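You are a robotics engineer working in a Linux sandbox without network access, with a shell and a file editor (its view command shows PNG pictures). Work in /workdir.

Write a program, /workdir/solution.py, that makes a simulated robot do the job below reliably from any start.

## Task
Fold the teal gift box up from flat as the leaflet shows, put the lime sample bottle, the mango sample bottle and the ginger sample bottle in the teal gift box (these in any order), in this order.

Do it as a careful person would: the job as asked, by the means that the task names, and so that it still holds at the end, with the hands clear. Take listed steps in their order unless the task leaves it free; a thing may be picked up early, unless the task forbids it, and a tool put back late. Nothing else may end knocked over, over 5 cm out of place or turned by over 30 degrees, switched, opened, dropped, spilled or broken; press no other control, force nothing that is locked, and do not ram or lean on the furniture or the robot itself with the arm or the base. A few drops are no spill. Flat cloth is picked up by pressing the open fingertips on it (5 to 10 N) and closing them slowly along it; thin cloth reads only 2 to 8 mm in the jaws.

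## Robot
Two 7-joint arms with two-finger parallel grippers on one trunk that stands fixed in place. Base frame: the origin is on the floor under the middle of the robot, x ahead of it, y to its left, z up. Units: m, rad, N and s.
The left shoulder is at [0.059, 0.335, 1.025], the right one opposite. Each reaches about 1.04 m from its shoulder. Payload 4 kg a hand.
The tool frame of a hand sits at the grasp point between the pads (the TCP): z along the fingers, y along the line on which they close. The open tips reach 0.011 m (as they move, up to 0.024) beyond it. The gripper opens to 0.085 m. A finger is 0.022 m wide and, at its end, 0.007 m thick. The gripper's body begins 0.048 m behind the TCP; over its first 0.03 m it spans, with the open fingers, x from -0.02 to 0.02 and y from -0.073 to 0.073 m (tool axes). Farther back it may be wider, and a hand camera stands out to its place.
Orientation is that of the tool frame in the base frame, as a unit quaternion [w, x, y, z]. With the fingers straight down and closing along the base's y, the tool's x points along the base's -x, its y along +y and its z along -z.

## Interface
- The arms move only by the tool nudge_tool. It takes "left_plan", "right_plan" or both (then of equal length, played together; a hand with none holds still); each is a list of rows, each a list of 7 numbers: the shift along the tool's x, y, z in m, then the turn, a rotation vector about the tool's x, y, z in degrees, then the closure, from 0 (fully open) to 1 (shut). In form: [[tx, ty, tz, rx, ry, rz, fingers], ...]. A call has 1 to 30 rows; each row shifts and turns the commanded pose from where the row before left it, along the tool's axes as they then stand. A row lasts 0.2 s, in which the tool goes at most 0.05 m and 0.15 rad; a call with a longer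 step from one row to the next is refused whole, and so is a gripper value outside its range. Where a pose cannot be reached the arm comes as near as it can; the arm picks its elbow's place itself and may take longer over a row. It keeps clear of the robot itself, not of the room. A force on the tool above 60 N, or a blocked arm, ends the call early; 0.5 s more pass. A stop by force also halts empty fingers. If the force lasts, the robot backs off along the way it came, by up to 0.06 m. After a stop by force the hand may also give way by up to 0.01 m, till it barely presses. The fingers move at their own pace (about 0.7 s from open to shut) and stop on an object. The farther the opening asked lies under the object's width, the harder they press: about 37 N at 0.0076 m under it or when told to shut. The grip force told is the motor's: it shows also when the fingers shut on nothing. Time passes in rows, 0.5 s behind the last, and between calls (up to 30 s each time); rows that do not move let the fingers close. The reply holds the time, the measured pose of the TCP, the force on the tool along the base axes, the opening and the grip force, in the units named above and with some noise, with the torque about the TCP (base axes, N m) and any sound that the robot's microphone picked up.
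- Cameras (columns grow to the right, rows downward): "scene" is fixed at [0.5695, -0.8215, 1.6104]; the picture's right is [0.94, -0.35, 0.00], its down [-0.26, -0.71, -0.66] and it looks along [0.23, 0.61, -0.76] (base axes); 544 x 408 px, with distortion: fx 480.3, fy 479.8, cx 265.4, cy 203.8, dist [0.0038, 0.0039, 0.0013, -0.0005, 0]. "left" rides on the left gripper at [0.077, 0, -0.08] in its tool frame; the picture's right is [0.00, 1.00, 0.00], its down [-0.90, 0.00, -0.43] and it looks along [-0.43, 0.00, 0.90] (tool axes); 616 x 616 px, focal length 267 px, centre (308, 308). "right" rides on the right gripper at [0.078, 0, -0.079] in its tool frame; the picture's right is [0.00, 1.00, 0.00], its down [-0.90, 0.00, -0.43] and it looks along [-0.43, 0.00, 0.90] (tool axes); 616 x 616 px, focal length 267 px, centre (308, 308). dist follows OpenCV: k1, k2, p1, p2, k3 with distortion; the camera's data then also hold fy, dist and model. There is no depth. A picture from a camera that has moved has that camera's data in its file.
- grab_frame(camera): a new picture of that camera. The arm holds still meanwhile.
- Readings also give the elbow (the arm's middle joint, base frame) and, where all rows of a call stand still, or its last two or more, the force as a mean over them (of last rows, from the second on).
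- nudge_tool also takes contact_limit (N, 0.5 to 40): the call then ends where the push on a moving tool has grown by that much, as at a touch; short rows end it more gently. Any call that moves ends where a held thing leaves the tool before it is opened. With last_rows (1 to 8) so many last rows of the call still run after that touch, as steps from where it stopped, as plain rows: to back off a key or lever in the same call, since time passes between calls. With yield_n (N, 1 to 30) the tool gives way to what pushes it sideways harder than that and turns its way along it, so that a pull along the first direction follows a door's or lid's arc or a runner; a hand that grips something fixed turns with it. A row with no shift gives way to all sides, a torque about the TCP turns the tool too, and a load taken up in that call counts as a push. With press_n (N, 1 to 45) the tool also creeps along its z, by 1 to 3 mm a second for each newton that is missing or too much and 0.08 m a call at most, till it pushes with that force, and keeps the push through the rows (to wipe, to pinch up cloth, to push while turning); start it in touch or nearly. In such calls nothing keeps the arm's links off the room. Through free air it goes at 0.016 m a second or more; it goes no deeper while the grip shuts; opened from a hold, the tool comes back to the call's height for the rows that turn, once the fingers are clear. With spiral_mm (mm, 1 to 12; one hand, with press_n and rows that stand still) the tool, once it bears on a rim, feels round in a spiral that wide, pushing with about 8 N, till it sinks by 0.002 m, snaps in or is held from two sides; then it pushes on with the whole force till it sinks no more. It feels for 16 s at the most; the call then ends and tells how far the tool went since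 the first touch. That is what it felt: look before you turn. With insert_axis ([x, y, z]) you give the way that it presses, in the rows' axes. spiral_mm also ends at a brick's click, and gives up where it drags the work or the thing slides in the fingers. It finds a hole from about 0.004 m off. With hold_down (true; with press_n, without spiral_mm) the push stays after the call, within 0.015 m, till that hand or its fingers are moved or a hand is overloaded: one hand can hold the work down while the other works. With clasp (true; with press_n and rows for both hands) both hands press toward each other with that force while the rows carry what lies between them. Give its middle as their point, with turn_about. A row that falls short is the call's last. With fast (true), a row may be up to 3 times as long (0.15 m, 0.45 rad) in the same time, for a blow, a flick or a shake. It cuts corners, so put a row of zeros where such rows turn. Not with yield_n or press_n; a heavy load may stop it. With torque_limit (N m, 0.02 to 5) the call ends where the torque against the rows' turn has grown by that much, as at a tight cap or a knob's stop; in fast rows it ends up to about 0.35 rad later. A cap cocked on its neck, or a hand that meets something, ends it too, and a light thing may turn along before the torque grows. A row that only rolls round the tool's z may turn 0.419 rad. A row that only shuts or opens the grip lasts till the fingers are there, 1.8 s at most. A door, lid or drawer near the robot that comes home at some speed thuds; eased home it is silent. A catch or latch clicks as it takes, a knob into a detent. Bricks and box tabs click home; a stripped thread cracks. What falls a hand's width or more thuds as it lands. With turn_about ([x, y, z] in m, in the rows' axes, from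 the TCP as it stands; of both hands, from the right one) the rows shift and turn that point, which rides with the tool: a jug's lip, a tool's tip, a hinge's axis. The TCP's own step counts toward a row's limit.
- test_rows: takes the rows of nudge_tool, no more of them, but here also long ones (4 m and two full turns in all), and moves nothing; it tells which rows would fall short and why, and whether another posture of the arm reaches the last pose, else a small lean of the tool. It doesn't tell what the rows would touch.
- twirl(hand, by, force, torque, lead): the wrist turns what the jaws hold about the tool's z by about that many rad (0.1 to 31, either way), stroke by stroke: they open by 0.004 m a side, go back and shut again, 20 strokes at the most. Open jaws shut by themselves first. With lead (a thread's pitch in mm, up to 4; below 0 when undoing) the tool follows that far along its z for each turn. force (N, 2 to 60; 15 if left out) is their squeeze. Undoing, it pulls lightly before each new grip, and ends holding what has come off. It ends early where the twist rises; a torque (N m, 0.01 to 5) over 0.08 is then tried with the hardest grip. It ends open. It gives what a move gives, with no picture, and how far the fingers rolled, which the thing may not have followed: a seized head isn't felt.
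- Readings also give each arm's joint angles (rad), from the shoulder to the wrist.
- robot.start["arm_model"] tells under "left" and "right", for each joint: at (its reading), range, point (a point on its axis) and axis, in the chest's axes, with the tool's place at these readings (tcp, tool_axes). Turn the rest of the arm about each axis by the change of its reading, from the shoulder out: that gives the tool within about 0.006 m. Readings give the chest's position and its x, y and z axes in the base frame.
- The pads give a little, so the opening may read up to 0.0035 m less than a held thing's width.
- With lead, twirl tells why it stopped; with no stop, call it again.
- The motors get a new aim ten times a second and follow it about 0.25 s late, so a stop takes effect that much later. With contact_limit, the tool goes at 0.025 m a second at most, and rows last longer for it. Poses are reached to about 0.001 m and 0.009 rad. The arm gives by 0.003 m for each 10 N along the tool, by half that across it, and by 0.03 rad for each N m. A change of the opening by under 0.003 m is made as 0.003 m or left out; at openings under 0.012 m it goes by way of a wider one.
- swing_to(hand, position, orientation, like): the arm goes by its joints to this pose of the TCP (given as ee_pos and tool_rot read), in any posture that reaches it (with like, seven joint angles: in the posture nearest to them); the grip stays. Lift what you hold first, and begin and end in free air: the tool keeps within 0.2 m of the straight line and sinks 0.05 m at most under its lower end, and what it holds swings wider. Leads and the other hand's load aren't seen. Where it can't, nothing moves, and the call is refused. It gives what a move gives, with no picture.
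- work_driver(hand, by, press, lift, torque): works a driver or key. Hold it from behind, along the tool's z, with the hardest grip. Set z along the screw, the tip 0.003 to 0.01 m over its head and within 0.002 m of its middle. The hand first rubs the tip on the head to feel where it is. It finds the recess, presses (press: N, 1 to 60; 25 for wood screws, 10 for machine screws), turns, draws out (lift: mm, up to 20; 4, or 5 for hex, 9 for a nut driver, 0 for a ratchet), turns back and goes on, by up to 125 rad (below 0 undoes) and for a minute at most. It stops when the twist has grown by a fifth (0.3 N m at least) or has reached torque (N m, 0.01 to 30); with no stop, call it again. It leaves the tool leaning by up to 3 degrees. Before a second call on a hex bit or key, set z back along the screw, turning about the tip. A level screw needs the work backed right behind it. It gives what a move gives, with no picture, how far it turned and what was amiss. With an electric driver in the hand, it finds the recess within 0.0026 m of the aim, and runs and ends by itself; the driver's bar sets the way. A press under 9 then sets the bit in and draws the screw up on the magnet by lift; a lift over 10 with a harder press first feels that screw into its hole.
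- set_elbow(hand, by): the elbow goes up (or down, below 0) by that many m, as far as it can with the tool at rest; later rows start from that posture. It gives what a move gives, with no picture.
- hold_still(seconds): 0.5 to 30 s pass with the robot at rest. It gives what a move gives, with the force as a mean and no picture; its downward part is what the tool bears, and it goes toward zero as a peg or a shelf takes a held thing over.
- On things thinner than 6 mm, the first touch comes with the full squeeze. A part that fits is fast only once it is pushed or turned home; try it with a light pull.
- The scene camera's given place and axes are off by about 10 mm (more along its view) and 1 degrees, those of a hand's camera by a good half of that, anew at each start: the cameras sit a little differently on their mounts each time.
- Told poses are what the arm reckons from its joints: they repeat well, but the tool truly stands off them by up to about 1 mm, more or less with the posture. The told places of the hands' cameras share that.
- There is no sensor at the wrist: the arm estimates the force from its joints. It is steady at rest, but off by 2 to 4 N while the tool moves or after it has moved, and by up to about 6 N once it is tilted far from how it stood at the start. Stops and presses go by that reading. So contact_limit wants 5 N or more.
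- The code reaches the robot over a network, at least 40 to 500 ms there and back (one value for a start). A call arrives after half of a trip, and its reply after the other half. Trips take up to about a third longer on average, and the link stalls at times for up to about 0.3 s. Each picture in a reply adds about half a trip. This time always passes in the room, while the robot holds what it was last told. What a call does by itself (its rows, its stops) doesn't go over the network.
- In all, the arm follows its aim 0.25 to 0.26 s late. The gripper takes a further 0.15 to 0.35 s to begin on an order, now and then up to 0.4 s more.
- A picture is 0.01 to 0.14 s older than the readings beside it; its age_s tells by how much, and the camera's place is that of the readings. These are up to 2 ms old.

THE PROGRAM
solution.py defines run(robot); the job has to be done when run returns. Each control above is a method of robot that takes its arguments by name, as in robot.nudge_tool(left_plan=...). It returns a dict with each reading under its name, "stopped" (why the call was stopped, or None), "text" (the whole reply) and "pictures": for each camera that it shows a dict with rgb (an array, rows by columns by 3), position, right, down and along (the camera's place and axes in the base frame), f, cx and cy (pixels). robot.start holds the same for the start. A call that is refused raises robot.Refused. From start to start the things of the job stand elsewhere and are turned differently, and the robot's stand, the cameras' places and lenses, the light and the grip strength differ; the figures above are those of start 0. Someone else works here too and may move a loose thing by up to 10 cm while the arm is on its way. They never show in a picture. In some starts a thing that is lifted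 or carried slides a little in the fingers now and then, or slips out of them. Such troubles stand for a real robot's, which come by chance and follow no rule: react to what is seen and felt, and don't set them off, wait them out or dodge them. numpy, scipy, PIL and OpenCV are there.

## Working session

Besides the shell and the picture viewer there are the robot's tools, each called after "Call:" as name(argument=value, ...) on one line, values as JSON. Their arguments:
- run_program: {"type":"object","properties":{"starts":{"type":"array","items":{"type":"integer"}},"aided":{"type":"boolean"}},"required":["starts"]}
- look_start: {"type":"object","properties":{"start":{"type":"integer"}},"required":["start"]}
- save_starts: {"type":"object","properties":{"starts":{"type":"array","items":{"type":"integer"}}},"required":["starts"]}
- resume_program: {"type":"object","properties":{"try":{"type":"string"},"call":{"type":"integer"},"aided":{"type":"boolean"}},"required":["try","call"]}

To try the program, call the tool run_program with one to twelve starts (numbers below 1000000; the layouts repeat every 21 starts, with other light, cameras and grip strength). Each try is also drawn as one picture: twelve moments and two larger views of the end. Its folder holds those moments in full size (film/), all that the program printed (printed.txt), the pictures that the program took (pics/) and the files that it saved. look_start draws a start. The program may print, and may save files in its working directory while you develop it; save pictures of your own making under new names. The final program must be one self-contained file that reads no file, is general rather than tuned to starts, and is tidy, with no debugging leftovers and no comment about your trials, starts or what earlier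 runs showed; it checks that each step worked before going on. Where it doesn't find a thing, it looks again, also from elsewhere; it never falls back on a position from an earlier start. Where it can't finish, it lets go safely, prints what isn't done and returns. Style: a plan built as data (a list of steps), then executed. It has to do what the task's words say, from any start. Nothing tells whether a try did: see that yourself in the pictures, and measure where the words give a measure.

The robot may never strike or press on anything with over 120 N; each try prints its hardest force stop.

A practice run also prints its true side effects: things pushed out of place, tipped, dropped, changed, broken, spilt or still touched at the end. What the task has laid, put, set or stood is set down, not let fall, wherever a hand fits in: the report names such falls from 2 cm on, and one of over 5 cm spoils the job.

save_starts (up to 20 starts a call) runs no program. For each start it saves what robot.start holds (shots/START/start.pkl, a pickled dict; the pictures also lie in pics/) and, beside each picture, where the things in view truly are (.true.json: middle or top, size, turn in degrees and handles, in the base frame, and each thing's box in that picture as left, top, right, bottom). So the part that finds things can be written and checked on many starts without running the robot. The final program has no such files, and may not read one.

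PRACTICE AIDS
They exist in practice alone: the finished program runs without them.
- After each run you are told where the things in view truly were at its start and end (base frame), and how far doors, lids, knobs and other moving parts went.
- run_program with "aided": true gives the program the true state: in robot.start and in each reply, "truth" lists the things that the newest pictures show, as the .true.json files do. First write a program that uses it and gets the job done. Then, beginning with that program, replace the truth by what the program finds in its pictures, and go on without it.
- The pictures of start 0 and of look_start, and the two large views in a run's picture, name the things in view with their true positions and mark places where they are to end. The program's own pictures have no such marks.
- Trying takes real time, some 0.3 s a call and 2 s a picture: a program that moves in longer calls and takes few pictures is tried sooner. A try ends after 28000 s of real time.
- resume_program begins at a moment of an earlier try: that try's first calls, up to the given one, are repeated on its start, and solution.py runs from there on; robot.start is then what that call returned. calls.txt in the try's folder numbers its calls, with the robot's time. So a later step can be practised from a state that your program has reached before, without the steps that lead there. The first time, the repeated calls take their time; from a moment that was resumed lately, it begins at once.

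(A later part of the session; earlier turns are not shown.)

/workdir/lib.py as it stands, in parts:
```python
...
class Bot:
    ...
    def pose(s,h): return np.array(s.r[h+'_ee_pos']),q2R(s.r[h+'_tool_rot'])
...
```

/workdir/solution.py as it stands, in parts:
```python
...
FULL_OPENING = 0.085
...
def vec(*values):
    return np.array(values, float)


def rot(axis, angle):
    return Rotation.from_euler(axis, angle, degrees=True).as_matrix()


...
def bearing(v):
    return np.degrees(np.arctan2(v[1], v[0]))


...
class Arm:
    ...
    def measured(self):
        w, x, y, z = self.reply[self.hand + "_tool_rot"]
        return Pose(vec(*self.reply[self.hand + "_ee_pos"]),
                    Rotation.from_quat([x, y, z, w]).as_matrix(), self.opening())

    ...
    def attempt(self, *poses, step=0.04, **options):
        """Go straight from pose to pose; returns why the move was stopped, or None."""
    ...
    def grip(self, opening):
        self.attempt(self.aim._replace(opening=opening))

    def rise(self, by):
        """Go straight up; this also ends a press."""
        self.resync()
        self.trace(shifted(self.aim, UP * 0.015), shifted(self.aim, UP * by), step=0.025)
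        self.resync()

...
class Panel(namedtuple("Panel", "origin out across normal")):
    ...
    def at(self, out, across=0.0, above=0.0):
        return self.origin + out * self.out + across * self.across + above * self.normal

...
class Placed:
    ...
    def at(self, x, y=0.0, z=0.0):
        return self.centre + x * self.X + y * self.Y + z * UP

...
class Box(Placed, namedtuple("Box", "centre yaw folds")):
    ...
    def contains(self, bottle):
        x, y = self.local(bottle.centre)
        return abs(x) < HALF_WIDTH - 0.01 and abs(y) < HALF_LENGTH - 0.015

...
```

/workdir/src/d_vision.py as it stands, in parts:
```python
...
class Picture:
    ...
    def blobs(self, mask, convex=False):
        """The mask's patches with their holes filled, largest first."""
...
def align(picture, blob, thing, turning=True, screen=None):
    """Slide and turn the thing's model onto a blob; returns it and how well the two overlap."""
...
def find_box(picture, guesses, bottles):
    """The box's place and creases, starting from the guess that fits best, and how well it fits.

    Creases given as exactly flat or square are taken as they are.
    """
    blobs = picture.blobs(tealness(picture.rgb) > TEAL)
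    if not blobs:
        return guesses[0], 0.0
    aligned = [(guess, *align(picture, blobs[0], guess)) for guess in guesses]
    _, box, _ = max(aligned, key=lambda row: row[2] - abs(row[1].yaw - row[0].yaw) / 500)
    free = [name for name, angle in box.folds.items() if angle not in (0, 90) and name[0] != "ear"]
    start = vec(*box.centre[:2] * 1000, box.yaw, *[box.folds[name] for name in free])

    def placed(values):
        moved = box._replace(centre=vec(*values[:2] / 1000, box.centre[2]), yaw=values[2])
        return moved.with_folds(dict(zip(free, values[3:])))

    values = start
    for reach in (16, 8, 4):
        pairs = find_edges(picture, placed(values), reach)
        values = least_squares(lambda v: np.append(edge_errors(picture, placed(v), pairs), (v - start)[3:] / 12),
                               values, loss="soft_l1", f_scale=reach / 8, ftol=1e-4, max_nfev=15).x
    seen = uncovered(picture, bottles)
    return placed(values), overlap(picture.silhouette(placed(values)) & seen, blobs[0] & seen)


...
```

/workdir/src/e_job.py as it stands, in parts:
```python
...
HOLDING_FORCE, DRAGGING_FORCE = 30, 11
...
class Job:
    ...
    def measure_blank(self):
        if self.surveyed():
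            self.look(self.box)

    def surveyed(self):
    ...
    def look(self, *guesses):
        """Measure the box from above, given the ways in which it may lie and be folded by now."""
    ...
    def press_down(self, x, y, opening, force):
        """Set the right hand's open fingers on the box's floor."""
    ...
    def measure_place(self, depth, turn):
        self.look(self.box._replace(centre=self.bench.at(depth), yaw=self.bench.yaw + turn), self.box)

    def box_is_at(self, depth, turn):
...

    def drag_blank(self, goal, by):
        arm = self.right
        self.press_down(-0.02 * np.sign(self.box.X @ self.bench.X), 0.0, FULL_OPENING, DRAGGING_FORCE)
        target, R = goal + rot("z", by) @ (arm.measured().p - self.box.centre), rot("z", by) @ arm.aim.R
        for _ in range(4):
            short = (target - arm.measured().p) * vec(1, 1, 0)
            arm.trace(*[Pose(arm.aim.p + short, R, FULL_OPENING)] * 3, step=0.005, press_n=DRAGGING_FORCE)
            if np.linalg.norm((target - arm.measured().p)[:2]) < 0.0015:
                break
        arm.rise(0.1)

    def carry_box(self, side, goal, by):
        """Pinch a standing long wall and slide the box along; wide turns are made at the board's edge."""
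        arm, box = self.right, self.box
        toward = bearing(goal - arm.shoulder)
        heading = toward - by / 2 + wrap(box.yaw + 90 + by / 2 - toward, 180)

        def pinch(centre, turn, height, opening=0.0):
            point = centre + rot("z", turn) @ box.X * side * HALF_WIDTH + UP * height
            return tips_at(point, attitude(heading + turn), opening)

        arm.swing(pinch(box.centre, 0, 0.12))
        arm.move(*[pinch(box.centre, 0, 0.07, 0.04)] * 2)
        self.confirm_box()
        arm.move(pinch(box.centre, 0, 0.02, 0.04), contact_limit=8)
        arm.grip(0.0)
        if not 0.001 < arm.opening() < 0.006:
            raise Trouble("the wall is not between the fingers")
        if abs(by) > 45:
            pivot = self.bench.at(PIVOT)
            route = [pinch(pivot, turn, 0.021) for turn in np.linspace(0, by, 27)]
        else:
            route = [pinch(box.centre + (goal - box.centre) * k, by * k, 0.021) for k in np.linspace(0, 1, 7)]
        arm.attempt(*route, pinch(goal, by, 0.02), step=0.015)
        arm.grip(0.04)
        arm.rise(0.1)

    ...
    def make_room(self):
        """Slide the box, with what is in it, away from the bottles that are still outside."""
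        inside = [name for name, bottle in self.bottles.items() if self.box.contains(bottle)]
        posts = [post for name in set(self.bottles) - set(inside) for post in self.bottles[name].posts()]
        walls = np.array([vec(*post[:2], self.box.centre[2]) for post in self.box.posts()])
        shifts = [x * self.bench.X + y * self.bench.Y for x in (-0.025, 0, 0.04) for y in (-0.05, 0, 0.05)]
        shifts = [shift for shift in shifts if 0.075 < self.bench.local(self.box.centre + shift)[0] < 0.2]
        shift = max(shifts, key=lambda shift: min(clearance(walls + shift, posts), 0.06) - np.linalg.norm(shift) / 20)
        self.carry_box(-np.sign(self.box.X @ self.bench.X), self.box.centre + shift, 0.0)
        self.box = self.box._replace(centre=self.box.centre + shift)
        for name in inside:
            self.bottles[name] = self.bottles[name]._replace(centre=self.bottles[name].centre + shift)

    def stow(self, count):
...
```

View /workdir/v/a.png

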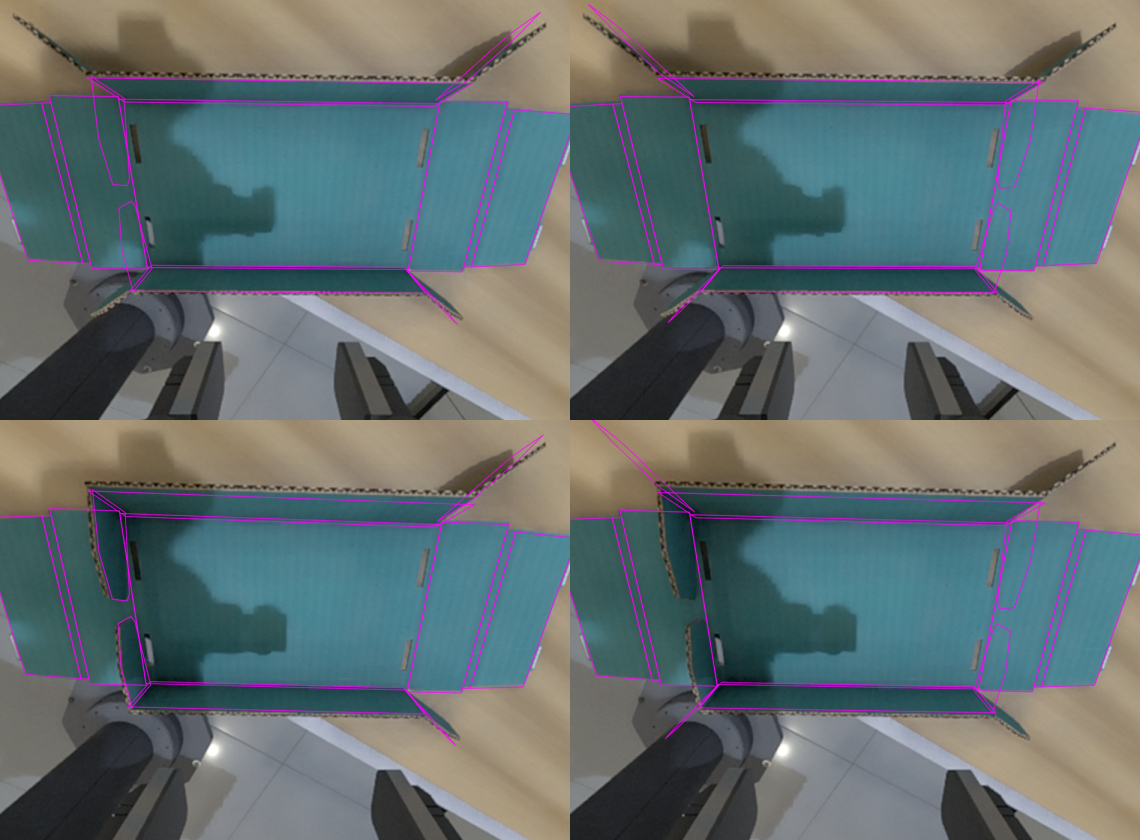

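```bash
cd /workdir && python3 - <<'EOF'
p='src/d_vision.py'; s=open(p).read()
old='''    aligned = [(guess, *align(picture, blobs[0], guess)) for guess in guesses]
    _, box, _ = max(aligned, key=lambda row: row[2] - abs(row[1].yaw - row[0].yaw) / 500)
'''
new='''    box, _ = max((align(picture, blobs[0], guess) for guess in guesses), key=lambda aligned: aligned[1])
'''
assert old in s; s=s.replace(old,new); open(p,'w').write(s)
p='src/e_job.py'; s=open(p).read()
def rep(old,new):
    global s
    assert s.count(old)==1,old
    s=s.replace(old,new)
rep('''        self.look(self.box._replace(centre=self.bench.at(depth), yaw=self.bench.yaw + turn), self.box)
''','''        self.look(self.box)
''')
rep('''    def drag_blank(self, goal, by):
        arm = self.right
        self.press_down(-0.02 * np.sign(self.box.X @ self.bench.X), 0.0, FULL_OPENING, DRAGGING_FORCE)
        target, R = goal + rot("z", by) @ (arm.measured().p - self.box.centre), rot("z", by) @ arm.aim.R
''','''    def follow_hand(self, before):
        """Note that the box and its contents have gone along with the right hand since that pose.

        The box's outline looks the same after a half turn, so only the hand can tell which end is which.
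        """
        after = self.right.measured()
        turn = bearing((after.R @ before.R.T)[:, 0])

        def moved(thing):
            centre = after.p + rot("z", turn) @ (thing.centre - before.p)
            return thing._replace(centre=vec(*centre[:2], thing.centre[2]), yaw=thing.yaw + turn)

        self.bottles = {name: moved(bottle) if self.box.contains(bottle) else bottle
                        for name, bottle in self.bottles.items()}
        self.box = moved(self.box)

    def drag_blank(self, goal, by):
        arm = self.right
        self.press_down(-0.02 * np.sign(self.box.X @ self.bench.X), 0.0, FULL_OPENING, DRAGGING_FORCE)
        before = arm.measured()
        target, R = goal + rot("z", by) @ (before.p - self.box.centre), rot("z", by) @ arm.aim.R
''')
rep('''                break
        arm.rise(0.1)

    def carry_box''','''                break
        self.follow_hand(before)
        arm.rise(0.1)

    def carry_box''')
rep('''        arm.attempt(*route, pinch(goal, by, 0.02), step=0.015)
        arm.grip(0.04)
''','''        before = arm.measured()
        arm.attempt(*route, pinch(goal, by, 0.02), step=0.015)
        self.follow_hand(before)
        arm.grip(0.04)
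''')
rep('''        inside = [name for name, bottle in self.bottles.items() if self.box.contains(bottle)]
        posts = [post for name in set(self.bottles) - set(inside) for post in self.bottles[name].posts()]
''','''        posts = [post for bottle in self.bottles.values() if not self.box.contains(bottle) for post in bottle.posts()]
''')
rep('''        self.box = self.box._replace(centre=self.box.centre + shift)
        for name in inside:
            self.bottles[name] = self.bottles[name]._replace(centre=self.bottles[name].centre + shift)
''','')
open(p,'w').write(s)
EOF
./mk final; awk 'length>120' solution.py | wc -l
for d in runs/039*; do echo -n "$d long carries: "; awk 'NR>1{dt=$2-p; if($4=="nudge_tool" && dt>6.4 && dt<7.3) n++} {p=$2} END{print n}' $d/calls.txt; done; grep -n "left the tool" runs/03[0-8]*/log.txt | grep carry_box | cut -c1-200 | head
```

```text
1285 solution.py
0
runs/039_start100 long carries: 6
runs/039_start101 long carries: 6
runs/039_start102 long carries: 8
runs/039_start103 long carries: 5
runs/039_start104 long carries: 8
runs/039_start105 long carries: 4
runs/039_start106 long carries: 5
runs/039_start107 long carries: 5
runs/039_start108 long carries: 5
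runs/039_start109 long carries: 8
runs/039_start110 long carries: 8
runs/039_start111 long carries: 6
```

```bash
cd /workdir && cp solution.py v/final_b.py; md5sum solution.py
```

```text
be748aed1d3191b3e13d2b3669b87788  solution.py
```

Call:
run_program(starts=[112,113,114,115,116,117,118,119,120,123,130,131])

```text
start 112: the program ran to its end; ended at 660 s after 261 calls; force stops 0; side effects: none; picture: runs/040_start112/film.png
truly, at the start (base frame, m): teal gift box middle [0.675, -0.115, 0.723], turned -90.0 degrees; lime sample bottle middle [0.707, 0.209, 0.768], turned -161.0 degrees; teal gift box inside top [0.679, -0.115, 0.725], turned -90.0 degrees; mango sample bottle middle [0.819, 0.063, 0.768], turned 105.0 degrees; ginger sample bottle middle [0.862, -0.255, 0.768], turned -35.0 degrees; teal gift box right front ear middle [0.591, -0.252, 0.723], turned to 0.0 degrees (shut 90.0, open 0.0); teal gift box right inner wall middle [0.675, -0.307, 0.723], turned to 0.0 degrees (shut 90.0, open 0.0); teal gift box right wall top middle [0.675, -0.28, 0.723], turned to 0.0 degrees (shut 90.0, open 0.0); teal gift box right outer wall middle [0.675, -0.253, 0.723], turned to 0.0 degrees (shut 90.0, open 0.0); teal gift box front wall middle [0.589, -0.115, 0.723], turned to 0.0 degrees (shut 90.0, open 0.0); teal gift box right back ear middle [0.759, -0.252, 0.723], turned to 0.0 degrees (shut 90.0, open 0.0); teal gift box left front ear middle [0.591, 0.022, 0.723], turned to 0.0 degrees (shut 90.0, open 0.0); teal gift box left inner wall middle [0.675, 0.077, 0.723], turned to 0.0 degrees (shut 90.0, open 0.0); teal gift box left wall top middle [0.675, 0.05, 0.723], turned to 0.0 degrees (shut 90.0, open 0.0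); bamboo board middle [0.73, -0.115, 0.722], turned -90.0 degrees; teal gift box back wall middle [0.761, -0.115, 0.723], turned to 0.0 degrees (shut 90.0, open 0.0)
truly, at the end (base frame, m): teal gift box middle [0.662, -0.114, 0.723], turned -89.0 degrees; lime sample bottle middle [0.638, -0.06, 0.771], turned -151.0 degrees; mango sample bottle middle [0.685, -0.113, 0.771], turned 118.0 degrees; ginger sample bottle middle [0.644, -0.167, 0.771], turned -29.0 degrees; teal gift box right wall top middle [0.663, -0.224, 0.771], turned to 92.2 degrees (shut 90.0, open 0.0); teal gift box right outer wall middle [0.663, -0.227, 0.748], turned to 89.4 degrees (shut 90.0, open 0.0); teal gift box right inner wall middle [0.663, -0.22, 0.748], turned to 87.0 degrees (shut 90.0, open 0.0); teal gift box front wall middle [0.6, -0.114, 0.748], turned to 89.8 degrees (shut 90.0, open 0.0); teal gift box back wall middle [0.724, -0.113, 0.748], turned to 89.4 degrees (shut 90.0, open 0.0); teal gift box left wall top middle [0.661, -0.003, 0.771], turned to 92.3 degrees (shut 90.0, open 0.0)
truly, parts that move: teal gift box right front ear turns from 90 (shut) to 0 (open) degrees: 0 at the start, -74.6 to 168.8 on the way, 89.5 at the end; teal gift box right inner wall turns from 90 (shut) to 0 (open) degrees: 0 at the start, 0 to 108.9 on the way, 87 at the end; teal gift box right wall top turns from 90 (shut) to 0 (open) degrees: 0 at the start, 0 to 97.6 on the way, 92.2 at the end; teal gift box right outer wall turns from 90 (shut) to 0 (open) degrees: 0 at the start, 0 to 90.6 on the way, 89.4 at the end; teal gift box front wall turns from 90 (shut) to 0 (open) degrees: 0 at the start, 0 to 160.1 on the way, 89.8 at the end; teal gift box right back ear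 turns from 90 (shut) to 0 (open) degrees: 0 at the start, -75.9 to 171 on the way, 89.5 at the end; teal gift box left front ear turns from 90 (shut) to 0 (open) degrees: 0 at the start, -74.6 to 172 on the way, 89.5 at the end; teal gift box left inner wall turns from 90 (shut) to 0 (open) degrees: 0 at the start, 0 to 104.3 on the way, 86.8 at the end
The box is folded and holds the three bottles.

start 113: the program ran to its end; ended at 669 s after 288 calls; force stops 0; side effects: none; picture: runs/040_start113/film.png
truly, at the start (base frame, m): teal gift box middle [0.679, -0.114, 0.723], turned -89.0 degrees; lime sample bottle middle [0.649, 0.139, 0.768], turned 148.0 degrees; teal gift box inside top [0.683, -0.114, 0.725], turned -89.0 degrees; mango sample bottle middle [0.846, 0.19, 0.768], turned -154.0 degrees; ginger sample bottle middle [0.831, -0.114, 0.768], turned 77.0 degrees; teal gift box right front ear middle [0.596, -0.252, 0.723], turned to 0.0 degrees (shut 90.0, open 0.0); teal gift box front wall middle [0.594, -0.115, 0.723], turned to 0.0 degrees (shut 90.0, open 0.0); teal gift box left front ear middle [0.594, 0.022, 0.723], turned to 0.0 degrees (shut 90.0, open 0.0); teal gift box left inner wall middle [0.677, 0.077, 0.723], turned to 0.0 degrees (shut 90.0, open 0.0); teal gift box right outer wall middle [0.681, -0.252, 0.723], turned to 0.0 degrees (shut 90.0, open 0.0); teal gift box right wall top middle [0.681, -0.279, 0.723], turned to 0.0 degrees (shut 90.0, open 0.0); teal gift box left wall top middle [0.678, 0.051, 0.723], turned to 0.0 degrees (shut 90.0, open 0.0); teal gift box right inner wall middle [0.681, -0.306, 0.723], turned to 0.0 degrees (shut 90.0, open 0.0); teal gift box left outer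 wall middle [0.678, 0.023, 0.723], turned to 0.0 degrees (shut 90.0, open 0.0); teal gift box right back ear middle [0.765, -0.25, 0.723], turned to 0.0 degrees (shut 90.0, open 0.0); teal gift box left back ear middle [0.762, 0.023, 0.723], turned to 0.0 degrees (shut 90.0, open 0.0)
truly, at the end (base frame, m): teal gift box middle [0.666, -0.207, 0.723], turned -89.0 degrees; lime sample bottle middle [0.691, -0.207, 0.771], turned 166.0 degrees; mango sample bottle middle [0.645, -0.156, 0.771], turned -144.0 degrees; ginger sample bottle middle [0.643, -0.26, 0.771], turned 57.0 degrees; teal gift box front wall middle [0.605, -0.208, 0.748], turned to 89.8 degrees (shut 90.0, open 0.0); teal gift box right wall top middle [0.668, -0.317, 0.771], turned to 93.3 degrees (shut 90.0, open 0.0); teal gift box right inner wall middle [0.668, -0.314, 0.748], turned to 85.9 degrees (shut 90.0, open 0.0); teal gift box right outer wall middle [0.668, -0.321, 0.748], turned to 89.4 degrees (shut 90.0, open 0.0); teal gift box left wall top middle [0.664, -0.097, 0.771], turned to 92.6 degrees (shut 90.0, open 0.0); teal gift box back wall middle [0.728, -0.206, 0.748], turned to 89.6 degrees (shut 90.0, open 0.0); teal gift box left inner wall middle [0.664, -0.101, 0.748], turned to 86.6 degrees (shut 90.0, open 0.0); teal gift box left outer wall middle [0.664, -0.094, 0.748], turned to 89.4 degrees (shut 90.0, open 0.0)
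truly, parts that move: teal gift box right front ear turns from 90 (shut) to 0 (open) degrees: 0 at the start, -60.4 to 168.5 on the way, 89.5 at the end; teal gift box front wall turns from 90 (shut) to 0 (open) degrees: 0 at the start, 0 to 156.5 on the way, 89.8 at the end; teal gift box left front ear turns from 90 (shut) to 0 (open) degrees: 0 at the start, -60.4 to 169.4 on the way, 89.5 at the end; teal gift box left inner wall turns from 90 (shut) to 0 (open) degrees: 0 at the start, 0 to 108.7 on the way, 86.6 at the end; teal gift box right outer wall turns from 90 (shut) to 0 (open) degrees: 0 at the start, 0 to 90.8 on the way, 89.4 at the end; teal gift box right wall top turns from 90 (shut) to 0 (open) degrees: 0 at the start, 0 to 95.4 on the way, 93.3 at the end; teal gift box left wall top turns from 90 (shut) to 0 (open) degrees: 0 at the start, 0 to 98.2 on the way, 92.6 at the end; teal gift box right inner wall turns from 90 (shut) to 0 (open) degrees: 0 at the start, 0 to 109.2 on the way, 85.9 at the end
The box is folded and holds the three bottles.

start 114: the program ran to its end; ended at 654 s after 264 calls; force stops 0; side effects: none; picture: runs/040_start114/film.png
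truly, at the start (base frame, m): teal gift box middle [0.675, -0.115, 0.723], turned -90.0 degrees; lime sample bottle middle [0.812, 0.28, 0.768], turned 12.0 degrees; teal gift box inside top [0.679, -0.115, 0.725], turned -90.0 degrees; mango sample bottle middle [0.742, 0.258, 0.768], turned 84.0 degrees; ginger sample bottle middle [0.816, -0.371, 0.768], turned -14.0 degrees; teal gift box right front ear middle [0.591, -0.252, 0.723], turned to 0.0 degrees (shut 90.0, open 0.0); teal gift box front wall middle [0.589, -0.115, 0.723], turned to 0.0 degrees (shut 90.0, open 0.0); teal gift box right outer wall middle [0.675, -0.253, 0.723], turned to 0.0 degrees (shut 90.0, open 0.0); teal gift box right wall top middle [0.675, -0.28, 0.723], turned to 0.0 degrees (shut 90.0, open 0.0); teal gift box right inner wall middle [0.675, -0.307, 0.723], turned to 0.0 degrees (shut 90.0, open 0.0); teal gift box left front ear middle [0.591, 0.022, 0.723], turned to 0.0 degrees (shut 90.0, open 0.0); teal gift box right back ear middle [0.759, -0.252, 0.723], turned to 0.0 degrees (shut 90.0, open 0.0); bamboo board middle [0.73, -0.115, 0.722], turned -90.0 degrees; teal gift box back wall middle [0.761, -0.115, 0.723], turned to 0.0 degrees (shut 90.0, open 0.0)
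truly, at the end (base frame, m): teal gift box middle [0.661, -0.115, 0.723], turned -90.0 degrees; lime sample bottle middle [0.638, -0.063, 0.771], turned 12.0 degrees; teal gift box inside top [0.665, -0.115, 0.725], turned -90.0 degrees; mango sample bottle middle [0.684, -0.115, 0.771], turned 85.0 degrees; ginger sample bottle middle [0.64, -0.168, 0.771], turned -5.0 degrees; teal gift box right wall top middle [0.662, -0.226, 0.771], turned to 92.1 degrees (shut 90.0, open 0.0); teal gift box right outer wall middle [0.662, -0.229, 0.748], turned to 89.4 degrees (shut 90.0, open 0.0); teal gift box front wall middle [0.6, -0.116, 0.748], turned to 89.8 degrees (shut 90.0, open 0.0); teal gift box back wall middle [0.723, -0.115, 0.748], turned to 89.7 degrees (shut 90.0, open 0.0); teal gift box left wall top middle [0.661, -0.005, 0.771], turned to 92.3 degrees (shut 90.0, open 0.0)
truly, parts that move: teal gift box right front ear turns from 90 (shut) to 0 (open) degrees: 0 at the start, -74.6 to 167.6 on the way, 89.5 at the end; teal gift box front wall turns from 90 (shut) to 0 (open) degrees: 0 at the start, 0 to 160.2 on the way, 89.8 at the end; teal gift box right outer wall turns from 90 (shut) to 0 (open) degrees: 0 at the start, 0 to 90.6 on the way, 89.4 at the end; teal gift box right wall top turns from 90 (shut) to 0 (open) degrees: 0 at the start, 0 to 97.7 on the way, 92.1 at the end; teal gift box right inner wall turns from 90 (shut) to 0 (open) degrees: 0 at the start, 0 to 108.5 on the way, 87 at the end; teal gift box left front ear turns from 90 (shut) to 0 (open) degrees: 0 at the start, -74.6 to 172 on the way, 89.5 at the end; teal gift box right back ear turns from 90 (shut) to 0 (open) degrees: 0 at the start, -76.6 to 171.3 on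 the way, 89.5 at the end; teal gift box back wall turns from 90 (shut) to 0 (open) degrees: 0 at the start, 0 to 160.6 on the way, 89.7 at the end
The box is folded and holds the three bottles.

start 115: the program ran to its end; ended at 673 s after 264 calls; force stops 0; side effects: none; picture: runs/040_start115/film.png
truly, at the start (base frame, m): teal gift box middle [0.675, -0.106, 0.723], turned -90.0 degrees; lime sample bottle middle [0.656, 0.191, 0.768], turned 148.0 degrees; teal gift box inside top [0.679, -0.106, 0.725], turned -90.0 degrees; mango sample bottle middle [0.856, 0.162, 0.768], turned 174.0 degrees; ginger sample bottle middle [0.815, -0.307, 0.768], turned -176.0 degrees; teal gift box left front ear middle [0.59, 0.03, 0.723], turned to 0.0 degrees (shut 90.0, open 0.0); teal gift box left inner wall middle [0.674, 0.086, 0.723], turned to 0.0 degrees (shut 90.0, open 0.0); teal gift box left wall top middle [0.674, 0.059, 0.723], turned to 0.0 degrees (shut 90.0, open 0.0); teal gift box left outer wall middle [0.674, 0.032, 0.723], turned to 0.0 degrees (shut 90.0, open 0.0); teal gift box right front ear middle [0.591, -0.243, 0.723], turned to 0.0 degrees (shut 90.0, open 0.0); teal gift box left back ear middle [0.758, 0.031, 0.723], turned to 0.0 degrees (shut 90.0, open 0.0); teal gift box front wall middle [0.589, -0.106, 0.723], turned to 0.0 degrees (shut 90.0, open 0.0); teal gift box right outer wall middle [0.675, -0.243, 0.723], turned to 0.0 degrees (shut 90.0, open 0.0); teal gift box right wall top middle [0.675, -0.271, 0.723], turned to 0.0 degrees (shut 90.0, open 0.0); teal gift box right inner wall middle [0.676, -0.298, 0.723], turned to 0.0 degrees (shut 90.0, open 0.0); bamboo board middle [0.73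, -0.106, 0.722], turned -90.0 degrees
truly, at the end (base frame, m): teal gift box middle [0.661, -0.102, 0.723], turned -89.0 degrees; lime sample bottle middle [0.638, -0.048, 0.771], turned 158.0 degrees; teal gift box inside top [0.665, -0.102, 0.725], turned -89.0 degrees; mango sample bottle middle [0.687, -0.101, 0.771], turned -179.0 degrees; ginger sample bottle middle [0.64, -0.154, 0.771], turned 179.0 degrees; teal gift box right wall top middle [0.663, -0.212, 0.771], turned to 92.1 degrees (shut 90.0, open 0.0); teal gift box right outer wall middle [0.663, -0.215, 0.748], turned to 89.4 degrees (shut 90.0, open 0.0); teal gift box right inner wall middle [0.662, -0.208, 0.748], turned to 87.0 degrees (shut 90.0, open 0.0); teal gift box front wall middle [0.6, -0.102, 0.748], turned to 89.9 degrees (shut 90.0, open 0.0); teal gift box back wall middle [0.723, -0.101, 0.748], turned to 89.7 degrees (shut 90.0, open 0.0); teal gift box left wall top middle [0.66, 0.009, 0.771], turned to 92.3 degrees (shut 90.0, open 0.0); teal gift box left outer wall middle [0.66, 0.012, 0.748], turned to 89.4 degrees (shut 90.0, open 0.0)
truly, parts that move: teal gift box left front ear turns from 90 (shut) to 0 (open) degrees: 0 at the start, -76.7 to 172 on the way, 89.5 at the end; teal gift box left inner wall turns from 90 (shut) to 0 (open) degrees: 0 at the start, 0 to 109.1 on the way, 86.9 at the end; teal gift box left wall top turns from 90 (shut) to 0 (open) degrees: 0 at the start, 0 to 98.1 on the way, 92.3 at the end; teal gift box left outer wall turns from 90 (shut) to 0 (open) degrees: 0 at the start, 0 to 90.6 on the way, 89.4 at the end; teal gift box right front ear turns from 90 (shut) to 0 (open) degrees: 0 at the start, -76.7 to 167.7 on the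 way, 89.5 at the end; teal gift box left back ear turns from 90 (shut) to 0 (open) degrees: 0 at the start, -76.7 to 167.9 on the way, 89.5 at the end; teal gift box front wall turns from 90 (shut) to 0 (open) degrees: 0 at the start, 0 to 160.6 on the way, 89.9 at the end; teal gift box right outer wall turns from 90 (shut) to 0 (open) degrees: 0 at the start, 0 to 90.6 on the way, 89.4 at the end
The box is folded and holds the three bottles.

start 116: the program ran to its end; ended at 654 s after 265 calls; force stops 0; side effects: none; picture: runs/040_start116/film.png
truly, at the start (base frame, m): teal gift box middle [0.675, -0.065, 0.723], turned -90.0 degrees; lime sample bottle middle [0.709, 0.19, 0.768], turned -65.0 degrees; teal gift box inside top [0.679, -0.065, 0.725], turned -90.0 degrees; mango sample bottle middle [0.872, 0.054, 0.768], turned 175.0 degrees; ginger sample bottle middle [0.856, -0.286, 0.768], turned 15.0 degrees; teal gift box left inner wall middle [0.675, 0.127, 0.723], turned to 0.0 degrees (shut 90.0, open 0.0); teal gift box right front ear middle [0.591, -0.202, 0.723], turned to 0.0 degrees (shut 90.0, open 0.0); teal gift box left front ear middle [0.591, 0.072, 0.723], turned to 0.0 degrees (shut 90.0, open 0.0); teal gift box left wall top middle [0.675, 0.1, 0.723], turned to 0.0 degrees (shut 90.0, open 0.0); teal gift box left outer wall middle [0.675, 0.073, 0.723], turned to 0.0 degrees (shut 90.0, open 0.0); teal gift box right inner wall middle [0.675, -0.257, 0.723], turned to 0.0 degrees (shut 90.0, open 0.0); teal gift box right wall top middle [0.675, -0.23, 0.723], turned to 0.0 degrees (shut 90.0, open 0.0); teal gift box right outer wall middle [0.675, -0.203, 0.723], turned to 0.0 degrees (shut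 90.0, open 0.0); teal gift box front wall middle [0.589, -0.065, 0.723], turned to 0.0 degrees (shut 90.0, open 0.0); teal gift box left back ear middle [0.759, 0.072, 0.723], turned to 0.0 degrees (shut 90.0, open 0.0); teal gift box right back ear middle [0.759, -0.202, 0.723], turned to 0.0 degrees (shut 90.0, open 0.0)
truly, at the end (base frame, m): teal gift box middle [0.663, -0.074, 0.723], turned -90.0 degrees; lime sample bottle middle [0.64, -0.02, 0.771], turned -54.0 degrees; teal gift box inside top [0.667, -0.074, 0.725], turned -90.0 degrees; mango sample bottle middle [0.689, -0.073, 0.771], turned -170.0 degrees; ginger sample bottle middle [0.642, -0.126, 0.771], turned 11.0 degrees; teal gift box right wall top middle [0.663, -0.184, 0.771], turned to 92.2 degrees (shut 90.0, open 0.0); teal gift box right outer wall middle [0.663, -0.187, 0.748], turned to 89.4 degrees (shut 90.0, open 0.0); teal gift box front wall middle [0.601, -0.074, 0.748], turned to 89.9 degrees (shut 90.0, open 0.0); teal gift box left wall top middle [0.662, 0.037, 0.771], turned to 92.8 degrees (shut 90.0, open 0.0); teal gift box left outer wall middle [0.662, 0.04, 0.748], turned to 89.4 degrees (shut 90.0, open 0.0); teal gift box left inner wall middle [0.662, 0.033, 0.748], turned to 86.4 degrees (shut 90.0, open 0.0); teal gift box back wall middle [0.724, -0.073, 0.748], turned to 89.7 degrees (shut 90.0, open 0.0)
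truly, parts that move: teal gift box left inner wall turns from 90 (shut) to 0 (open) degrees: 0 at the start, 0 to 109.4 on the way, 86.4 at the end; teal gift box right front ear turns from 90 (shut) to 0 (open) degrees: 0 at the start, -77.3 to 171.2 on the way, 89.5 at the end; teal gift box left front ear turns from 90 (shut) to 0 (open) degrees: 0 at the start, -77.3 to 169.3 on the way, 89.5 at the end; teal gift box left wall top turns from 90 (shut) to 0 (open) degrees: 0 at the start, 0 to 98.4 on the way, 92.8 at the end; teal gift box left outer wall turns from 90 (shut) to 0 (open) degrees: 0 at the start, 0 to 90.7 on the way, 89.4 at the end; teal gift box right inner wall turns from 90 (shut) to 0 (open) degrees: 0 at the start, 0 to 108.6 on the way, 87 at the end; teal gift box right wall top turns from 90 (shut) to 0 (open) degrees: 0 at the start, 0 to 97.5 on the way, 92.2 at the end; teal gift box right outer wall turns from 90 (shut) to 0 (open) degrees: 0 at the start, 0 to 90.6 on the way, 89.4 at the end
The box is folded and holds the three bottles.

start 117: the program ran to its end; ended at 670 s after 283 calls; force stops 0; side effects: none; picture: runs/040_start117/film.png
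truly, at the start (base frame, m): teal gift box middle [0.674, -0.1, 0.723], turned -90.0 degrees; lime sample bottle middle [0.878, 0.012, 0.768], turned 122.0 degrees; teal gift box inside top [0.678, -0.1, 0.725], turned -90.0 degrees; mango sample bottle middle [0.861, 0.13, 0.768], turned -177.0 degrees; ginger sample bottle middle [0.781, -0.353, 0.768], turned 154.0 degrees; teal gift box right front ear middle [0.588, -0.236, 0.723], turned to 0.0 degrees (shut 90.0, open 0.0); teal gift box front wall middle [0.588, -0.099, 0.723], turned to 0.0 degrees (shut 90.0, open 0.0); teal gift box right outer wall middle [0.673, -0.237, 0.723], turned to 0.0 degrees (shut 90.0, open 0.0); teal gift box right wall top middle [0.672, -0.264, 0.723], turned to 0.0 degrees (shut 90.0, open 0.0); teal gift box right inner wall middle [0.672, -0.291, 0.723], turned to 0.0 degrees (shut 90.0, open 0.0); teal gift box left front ear middle [0.59, 0.038, 0.723], turned to 0.0 degrees (shut 90.0, open 0.0); teal gift box left inner wall middle [0.675, 0.092, 0.723], turned to 0.0 degrees (shut 90.0, open 0.0); teal gift box left wall top middle [0.675, 0.065, 0.723], turned to 0.0 degrees (shut 90.0, open 0.0); teal gift box right back ear middle [0.757, -0.237, 0.723], turned to 0.0 degrees (shut 90.0, open 0.0); teal gift box left outer wall middle [0.674, 0.038, 0.723], turned to 0.0 degrees (shut 90.0, open 0.0); bamboo board middle [0.729, -0.1, 0.722], turned -90.0 degrees
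truly, at the end (base frame, m): teal gift box middle [0.658, -0.1, 0.723], turned -90.0 degrees; lime sample bottle middle [0.683, -0.099, 0.771], turned 139.0 degrees; teal gift box inside top [0.662, -0.1, 0.725], turned -90.0 degrees; mango sample bottle middle [0.636, -0.046, 0.771], turned -167.0 degrees; ginger sample bottle middle [0.635, -0.152, 0.771], turned 153.0 degrees; teal gift box right wall top middle [0.658, -0.21, 0.771], turned to 92.1 degrees (shut 90.0, open 0.0); teal gift box right outer wall middle [0.658, -0.214, 0.748], turned to 89.4 degrees (shut 90.0, open 0.0); teal gift box right inner wall middle [0.658, -0.206, 0.748], turned to 87.0 degrees (shut 90.0, open 0.0); teal gift box front wall middle [0.597, -0.099, 0.748], turned to 89.8 degrees (shut 90.0, open 0.0); teal gift box back wall middle [0.72, -0.1, 0.748], turned to 89.9 degrees (shut 90.0, open 0.0); teal gift box left wall top middle [0.659, 0.01, 0.771], turned to 92.4 degrees (shut 90.0, open 0.0); teal gift box left outer wall middle [0.659, 0.014, 0.748], turned to 89.4 degrees (shut 90.0, open 0.0)
truly, parts that move: teal gift box right front ear turns from 90 (shut) to 0 (open) degrees: 0 at the start, -77.1 to 170 on the way, 89.5 at the end; teal gift box front wall turns from 90 (shut) to 0 (open) degrees: 0 at the start, 0 to 160.7 on the way, 89.8 at the end; teal gift box right outer wall turns from 90 (shut) to 0 (open) degrees: 0 at the start, 0 to 90.6 on the way, 89.4 at the end; teal gift box right wall top turns from 90 (shut) to 0 (open) degrees: 0 at the start, 0 to 97.4 on the way, 92.1 at the end; teal gift box right inner wall turns from 90 (shut) to 0 (open) degrees: 0 at the start, 0 to 108.9 on the way, 87 at the end; teal gift box left front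 ear turns from 90 (shut) to 0 (open) degrees: 0 at the start, -77.1 to 169.8 on the way, 89.5 at the end; teal gift box left inner wall turns from 90 (shut) to 0 (open) degrees: 0 at the start, 0 to 109.1 on the way, 86.8 at the end; teal gift box left wall top turns from 90 (shut) to 0 (open) degrees: 0 at the start, 0 to 98 on the way, 92.4 at the end
The box is folded and holds the three bottles.

start 118: the program ran to its end; ended at 648 s after 261 calls; force stops 0; side effects: none; picture: runs/040_start118/film.png
truly, at the start (base frame, m): teal gift box middle [0.678, -0.122, 0.723], turned -90.0 degrees; lime sample bottle middle [0.731, 0.123, 0.768], turned -89.0 degrees; teal gift box inside top [0.682, -0.122, 0.725], turned -90.0 degrees; mango sample bottle middle [0.721, 0.268, 0.768], turned -150.0 degrees; ginger sample bottle middle [0.852, -0.251, 0.768], turned 80.0 degrees; teal gift box right front ear middle [0.595, -0.259, 0.723], turned to 0.0 degrees (shut 90.0, open 0.0); teal gift box front wall middle [0.593, -0.123, 0.723], turned to 0.0 degrees (shut 90.0, open 0.0); teal gift box right outer wall middle [0.68, -0.259, 0.723], turned to 0.0 degrees (shut 90.0, open 0.0); teal gift box right wall top middle [0.68, -0.287, 0.723], turned to 0.0 degrees (shut 90.0, open 0.0); teal gift box right inner wall middle [0.68, -0.314, 0.723], turned to 0.0 degrees (shut 90.0, open 0.0); teal gift box left front ear middle [0.593, 0.014, 0.723], turned to 0.0 degrees (shut 90.0, open 0.0); teal gift box left inner wall middle [0.677, 0.07, 0.723], turned to 0.0 degrees (shut 90.0, open 0.0); teal gift box left wall top middle [0.677, 0.043, 0.723], turned to 0.0 degrees (shut 90.0, open 0.0); bamboo board middle [0.733,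 -0.121, 0.722], turned -90.0 degrees; teal gift box left outer wall middle [0.677, 0.016, 0.723], turned to 0.0 degrees (shut 90.0, open 0.0); teal gift box right back ear middle [0.764, -0.258, 0.723], turned to 0.0 degrees (shut 90.0, open 0.0)
truly, at the end (base frame, m): teal gift box middle [0.664, -0.122, 0.723], turned -89.0 degrees; lime sample bottle middle [0.688, -0.121, 0.771], turned -77.0 degrees; mango sample bottle middle [0.642, -0.07, 0.771], turned -150.0 degrees; ginger sample bottle middle [0.642, -0.174, 0.771], turned 80.0 degrees; teal gift box right wall top middle [0.665, -0.232, 0.771], turned to 92.1 degrees (shut 90.0, open 0.0); teal gift box right outer wall middle [0.666, -0.235, 0.748], turned to 89.4 degrees (shut 90.0, open 0.0); teal gift box right inner wall middle [0.665, -0.228, 0.748], turned to 87.0 degrees (shut 90.0, open 0.0); teal gift box front wall middle [0.603, -0.122, 0.748], turned to 89.9 degrees (shut 90.0, open 0.0); teal gift box back wall middle [0.726, -0.121, 0.748], turned to 89.8 degrees (shut 90.0, open 0.0); teal gift box left wall top middle [0.663, -0.012, 0.771], turned to 92.5 degrees (shut 90.0, open 0.0); teal gift box left inner wall middle [0.663, -0.015, 0.748], turned to 86.7 degrees (shut 90.0, open 0.0)
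truly, parts that move: teal gift box right front ear turns from 90 (shut) to 0 (open) degrees: 0 at the start, -76.7 to 169.1 on the way, 89.5 at the end; teal gift box front wall turns from 90 (shut) to 0 (open) degrees: 0 at the start, 0 to 160.6 on the way, 89.9 at the end; teal gift box right outer wall turns from 90 (shut) to 0 (open) degrees: 0 at the start, 0 to 90.6 on the way, 89.4 at the end; teal gift box right wall top turns from 90 (shut) to 0 (open) degrees: 0 at the start, 0 to 95.4 on the way, 92.1 at the end; teal gift box right inner wall turns from 90 (shut) to 0 (open) degrees: 0 at the start, 0 to 109.5 on the way, 87 at the end; teal gift box left front ear turns from 90 (shut) to 0 (open) degrees: 0 at the start, -76.7 to 171.4 on the way, 89.5 at the end; teal gift box left inner wall turns from 90 (shut) to 0 (open) degrees: 0 at the start, 0 to 109.9 on the way, 86.7 at the end; teal gift box left wall top turns from 90 (shut) to 0 (open) degrees: 0 at the start, 0 to 98.2 on the way, 92.5 at the end
The box is folded and holds the three bottles.

start 119: the program ran to its end; ended at 670 s after 265 calls; force stops 0; side effects: none; picture: runs/040_start119/film.png
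truly, at the start (base frame, m): teal gift box middle [0.675, -0.165, 0.723], turned -90.0 degrees; lime sample bottle middle [0.738, 0.211, 0.768], turned -76.0 degrees; teal gift box inside top [0.679, -0.165, 0.725], turned -90.0 degrees; mango sample bottle middle [0.736, 0.122, 0.768], turned -81.0 degrees; ginger sample bottle middle [0.779, -0.41, 0.768], turned -58.0 degrees; teal gift box right front ear middle [0.591, -0.302, 0.723], turned to 0.0 degrees (shut 90.0, open 0.0); teal gift box right inner wall middle [0.675, -0.357, 0.723], turned to 0.0 degrees (shut 90.0, open 0.0); teal gift box right wall top middle [0.675, -0.33, 0.723], turned to 0.0 degrees (shut 90.0, open 0.0); teal gift box right outer wall middle [0.675, -0.303, 0.723], turned to 0.0 degrees (shut 90.0, open 0.0); teal gift box front wall middle [0.589, -0.165, 0.723], turned to 0.0 degrees (shut 90.0, open 0.0); teal gift box right back ear middle [0.759, -0.302, 0.723], turned to 0.0 degrees (shut 90.0, open 0.0); bamboo board middle [0.73, -0.165, 0.722], turned -90.0 degrees; teal gift box back wall middle [0.761, -0.165, 0.723], turned to 0.0 degrees (shut 90.0, open 0.0); teal gift box left front ear middle [0.591, -0.028, 0.723], turned to 0.0 degrees (shut 90.0, open 0.0)
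truly, at the end (base frame, m): teal gift box middle [0.66, -0.159, 0.723], turned -90.0 degrees; lime sample bottle middle [0.638, -0.105, 0.771], turned -62.0 degrees; teal gift box inside top [0.664, -0.159, 0.725], turned -90.0 degrees; mango sample bottle middle [0.685, -0.158, 0.771], turned -109.0 degrees; ginger sample bottle middle [0.637, -0.211, 0.771], turned -50.0 degrees; teal gift box right wall top middle [0.66, -0.269, 0.771], turned to 92.1 degrees (shut 90.0, open 0.0); teal gift box front wall middle [0.598, -0.159, 0.748], turned to 89.9 degrees (shut 90.0, open 0.0); teal gift box right outer wall middle [0.66, -0.273, 0.748], turned to 89.4 degrees (shut 90.0, open 0.0); teal gift box right inner wall middle [0.66, -0.265, 0.748], turned to 87.0 degrees (shut 90.0, open 0.0); teal gift box back wall middle [0.721, -0.159, 0.748], turned to 89.8 degrees (shut 90.0, open 0.0); teal gift box left wall top middle [0.659, -0.049, 0.771], turned to 92.3 degrees (shut 90.0, open 0.0); teal gift box left inner wall middle [0.659, -0.053, 0.748], turned to 86.8 degrees (shut 90.0, open 0.0); teal gift box left outer wall middle [0.659, -0.045, 0.748], turned to 89.4 degrees (shut 90.0, open 0.0); bamboo board middle [0.731, -0.165, 0.722], turned -90.0 degrees
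truly, parts that move: teal gift box right front ear turns from 90 (shut) to 0 (open) degrees: 0 at the start, -72 to 167.3 on the way, 89.5 at the end; teal gift box right inner wall turns from 90 (shut) to 0 (open) degrees: 0 at the start, 0 to 109.8 on the way, 87 at the end; teal gift box right wall top turns from 90 (shut) to 0 (open) degrees: 0 at the start, 0 to 93.7 on the way, 92.1 at the end; teal gift box right outer wall turns from 90 (shut) to 0 (open) degrees: 0 at the start, 0 to 90.6 on the way, 89.4 at the end; teal gift box front wall turns from 90 (shut) to 0 (open) degrees: 0 at the start, 0 to 159.6 on the way, 89.9 at the end; teal gift box right back ear turns from 90 (shut) to 0 (open) degrees: 0 at the start, -74.2 to 169.2 on the way, 89.5 at the end; teal gift box back wall turns from 90 (shut) to 0 (open) degrees: 0 at the start, 0 to 160 on the way, 89.8 at the end; teal gift box left front ear turns from 90 (shut) to 0 (open) degrees: 0 at the start, -72 to 170.8 on the way, 89.5 at the end
The box is folded and holds the three bottles.

start 120: the program ran to its end; ended at 695 s after 264 calls; force stops 0; side effects: none; picture: runs/040_start120/film.png
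truly, at the start (base frame, m): teal gift box middle [0.675, -0.065, 0.723], turned -90.0 degrees; lime sample bottle middle [0.716, 0.297, 0.768], turned -74.0 degrees; teal gift box inside top [0.679, -0.065, 0.725], turned -90.0 degrees; mango sample bottle middle [0.791, 0.17, 0.768], turned -61.0 degrees; ginger sample bottle middle [0.781, -0.441, 0.768], turned 17.0 degrees; teal gift box right front ear middle [0.591, -0.202, 0.723], turned to 0.0 degrees (shut 90.0, open 0.0); teal gift box right inner wall middle [0.675, -0.257, 0.723], turned to 0.0 degrees (shut 90.0, open 0.0); teal gift box right wall top middle [0.675, -0.23, 0.723], turned to 0.0 degrees (shut 90.0, open 0.0); teal gift box right outer wall middle [0.675, -0.203, 0.723], turned to 0.0 degrees (shut 90.0, open 0.0); teal gift box front wall middle [0.589, -0.065, 0.723], turned to 0.0 degrees (shut 90.0, open 0.0); teal gift box right back ear middle [0.759, -0.202, 0.723], turned to 0.0 degrees (shut 90.0, open 0.0); bamboo board middle [0.73, -0.065, 0.722], turned -90.0 degrees
truly, at the end (base frame, m): teal gift box middle [0.661, -0.065, 0.723], turned -90.0 degrees; lime sample bottle middle [0.64, -0.012, 0.771], turned -72.0 degrees; mango sample bottle middle [0.687, -0.066, 0.771], turned -52.0 degrees; ginger sample bottle middle [0.639, -0.118, 0.771], turned 26.0 degrees; teal gift box right wall top middle [0.661, -0.175, 0.771], turned to 92.2 degrees (shut 90.0, open 0.0); teal gift box right outer wall middle [0.661, -0.179, 0.748], turned to 89.4 degrees (shut 90.0, open 0.0); teal gift box right inner wall middle [0.661, -0.171, 0.748], turned to 86.9 degrees (shut 90.0, open 0.0); teal gift box front wall middle [0.599, -0.065, 0.748], turned to 89.8 degrees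 (shut 90.0, open 0.0); teal gift box left wall top middle [0.661, 0.045, 0.771], turned to 92.4 degrees (shut 90.0, open 0.0); teal gift box left outer wall middle [0.661, 0.048, 0.748], turned to 89.4 degrees (shut 90.0, open 0.0); teal gift box left inner wall middle [0.661, 0.041, 0.748], turned to 86.7 degrees (shut 90.0, open 0.0)
truly, parts that move: teal gift box right front ear turns from 90 (shut) to 0 (open) degrees: 0 at the start, -76.5 to 168.6 on the way, 89.5 at the end; teal gift box right inner wall turns from 90 (shut) to 0 (open) degrees: 0 at the start, 0 to 108.8 on the way, 86.9 at the end; teal gift box right wall top turns from 90 (shut) to 0 (open) degrees: 0 at the start, 0 to 97.7 on the way, 92.2 at the end; teal gift box right outer wall turns from 90 (shut) to 0 (open) degrees: 0 at the start, 0 to 90.6 on the way, 89.4 at the end; teal gift box front wall turns from 90 (shut) to 0 (open) degrees: 0 at the start, 0 to 160.5 on the way, 89.8 at the end; teal gift box right back ear turns from 90 (shut) to 0 (open) degrees: 0 at the start, -77.1 to 169.9 on the way, 89.5 at the end; teal gift box left front ear turns from 90 (shut) to 0 (open) degrees: 0 at the start, -76.5 to 169.7 on the way, 89.5 at the end; teal gift box left outer wall turns from 90 (shut) to 0 (open) degrees: 0 at the start, 0 to 90.6 on the way, 89.4 at the end
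The box is folded and holds the three bottles.

start 123: the program ran to its end; ended at 671 s after 264 calls; force stops 0; side effects: none; picture: runs/040_start123/film.png
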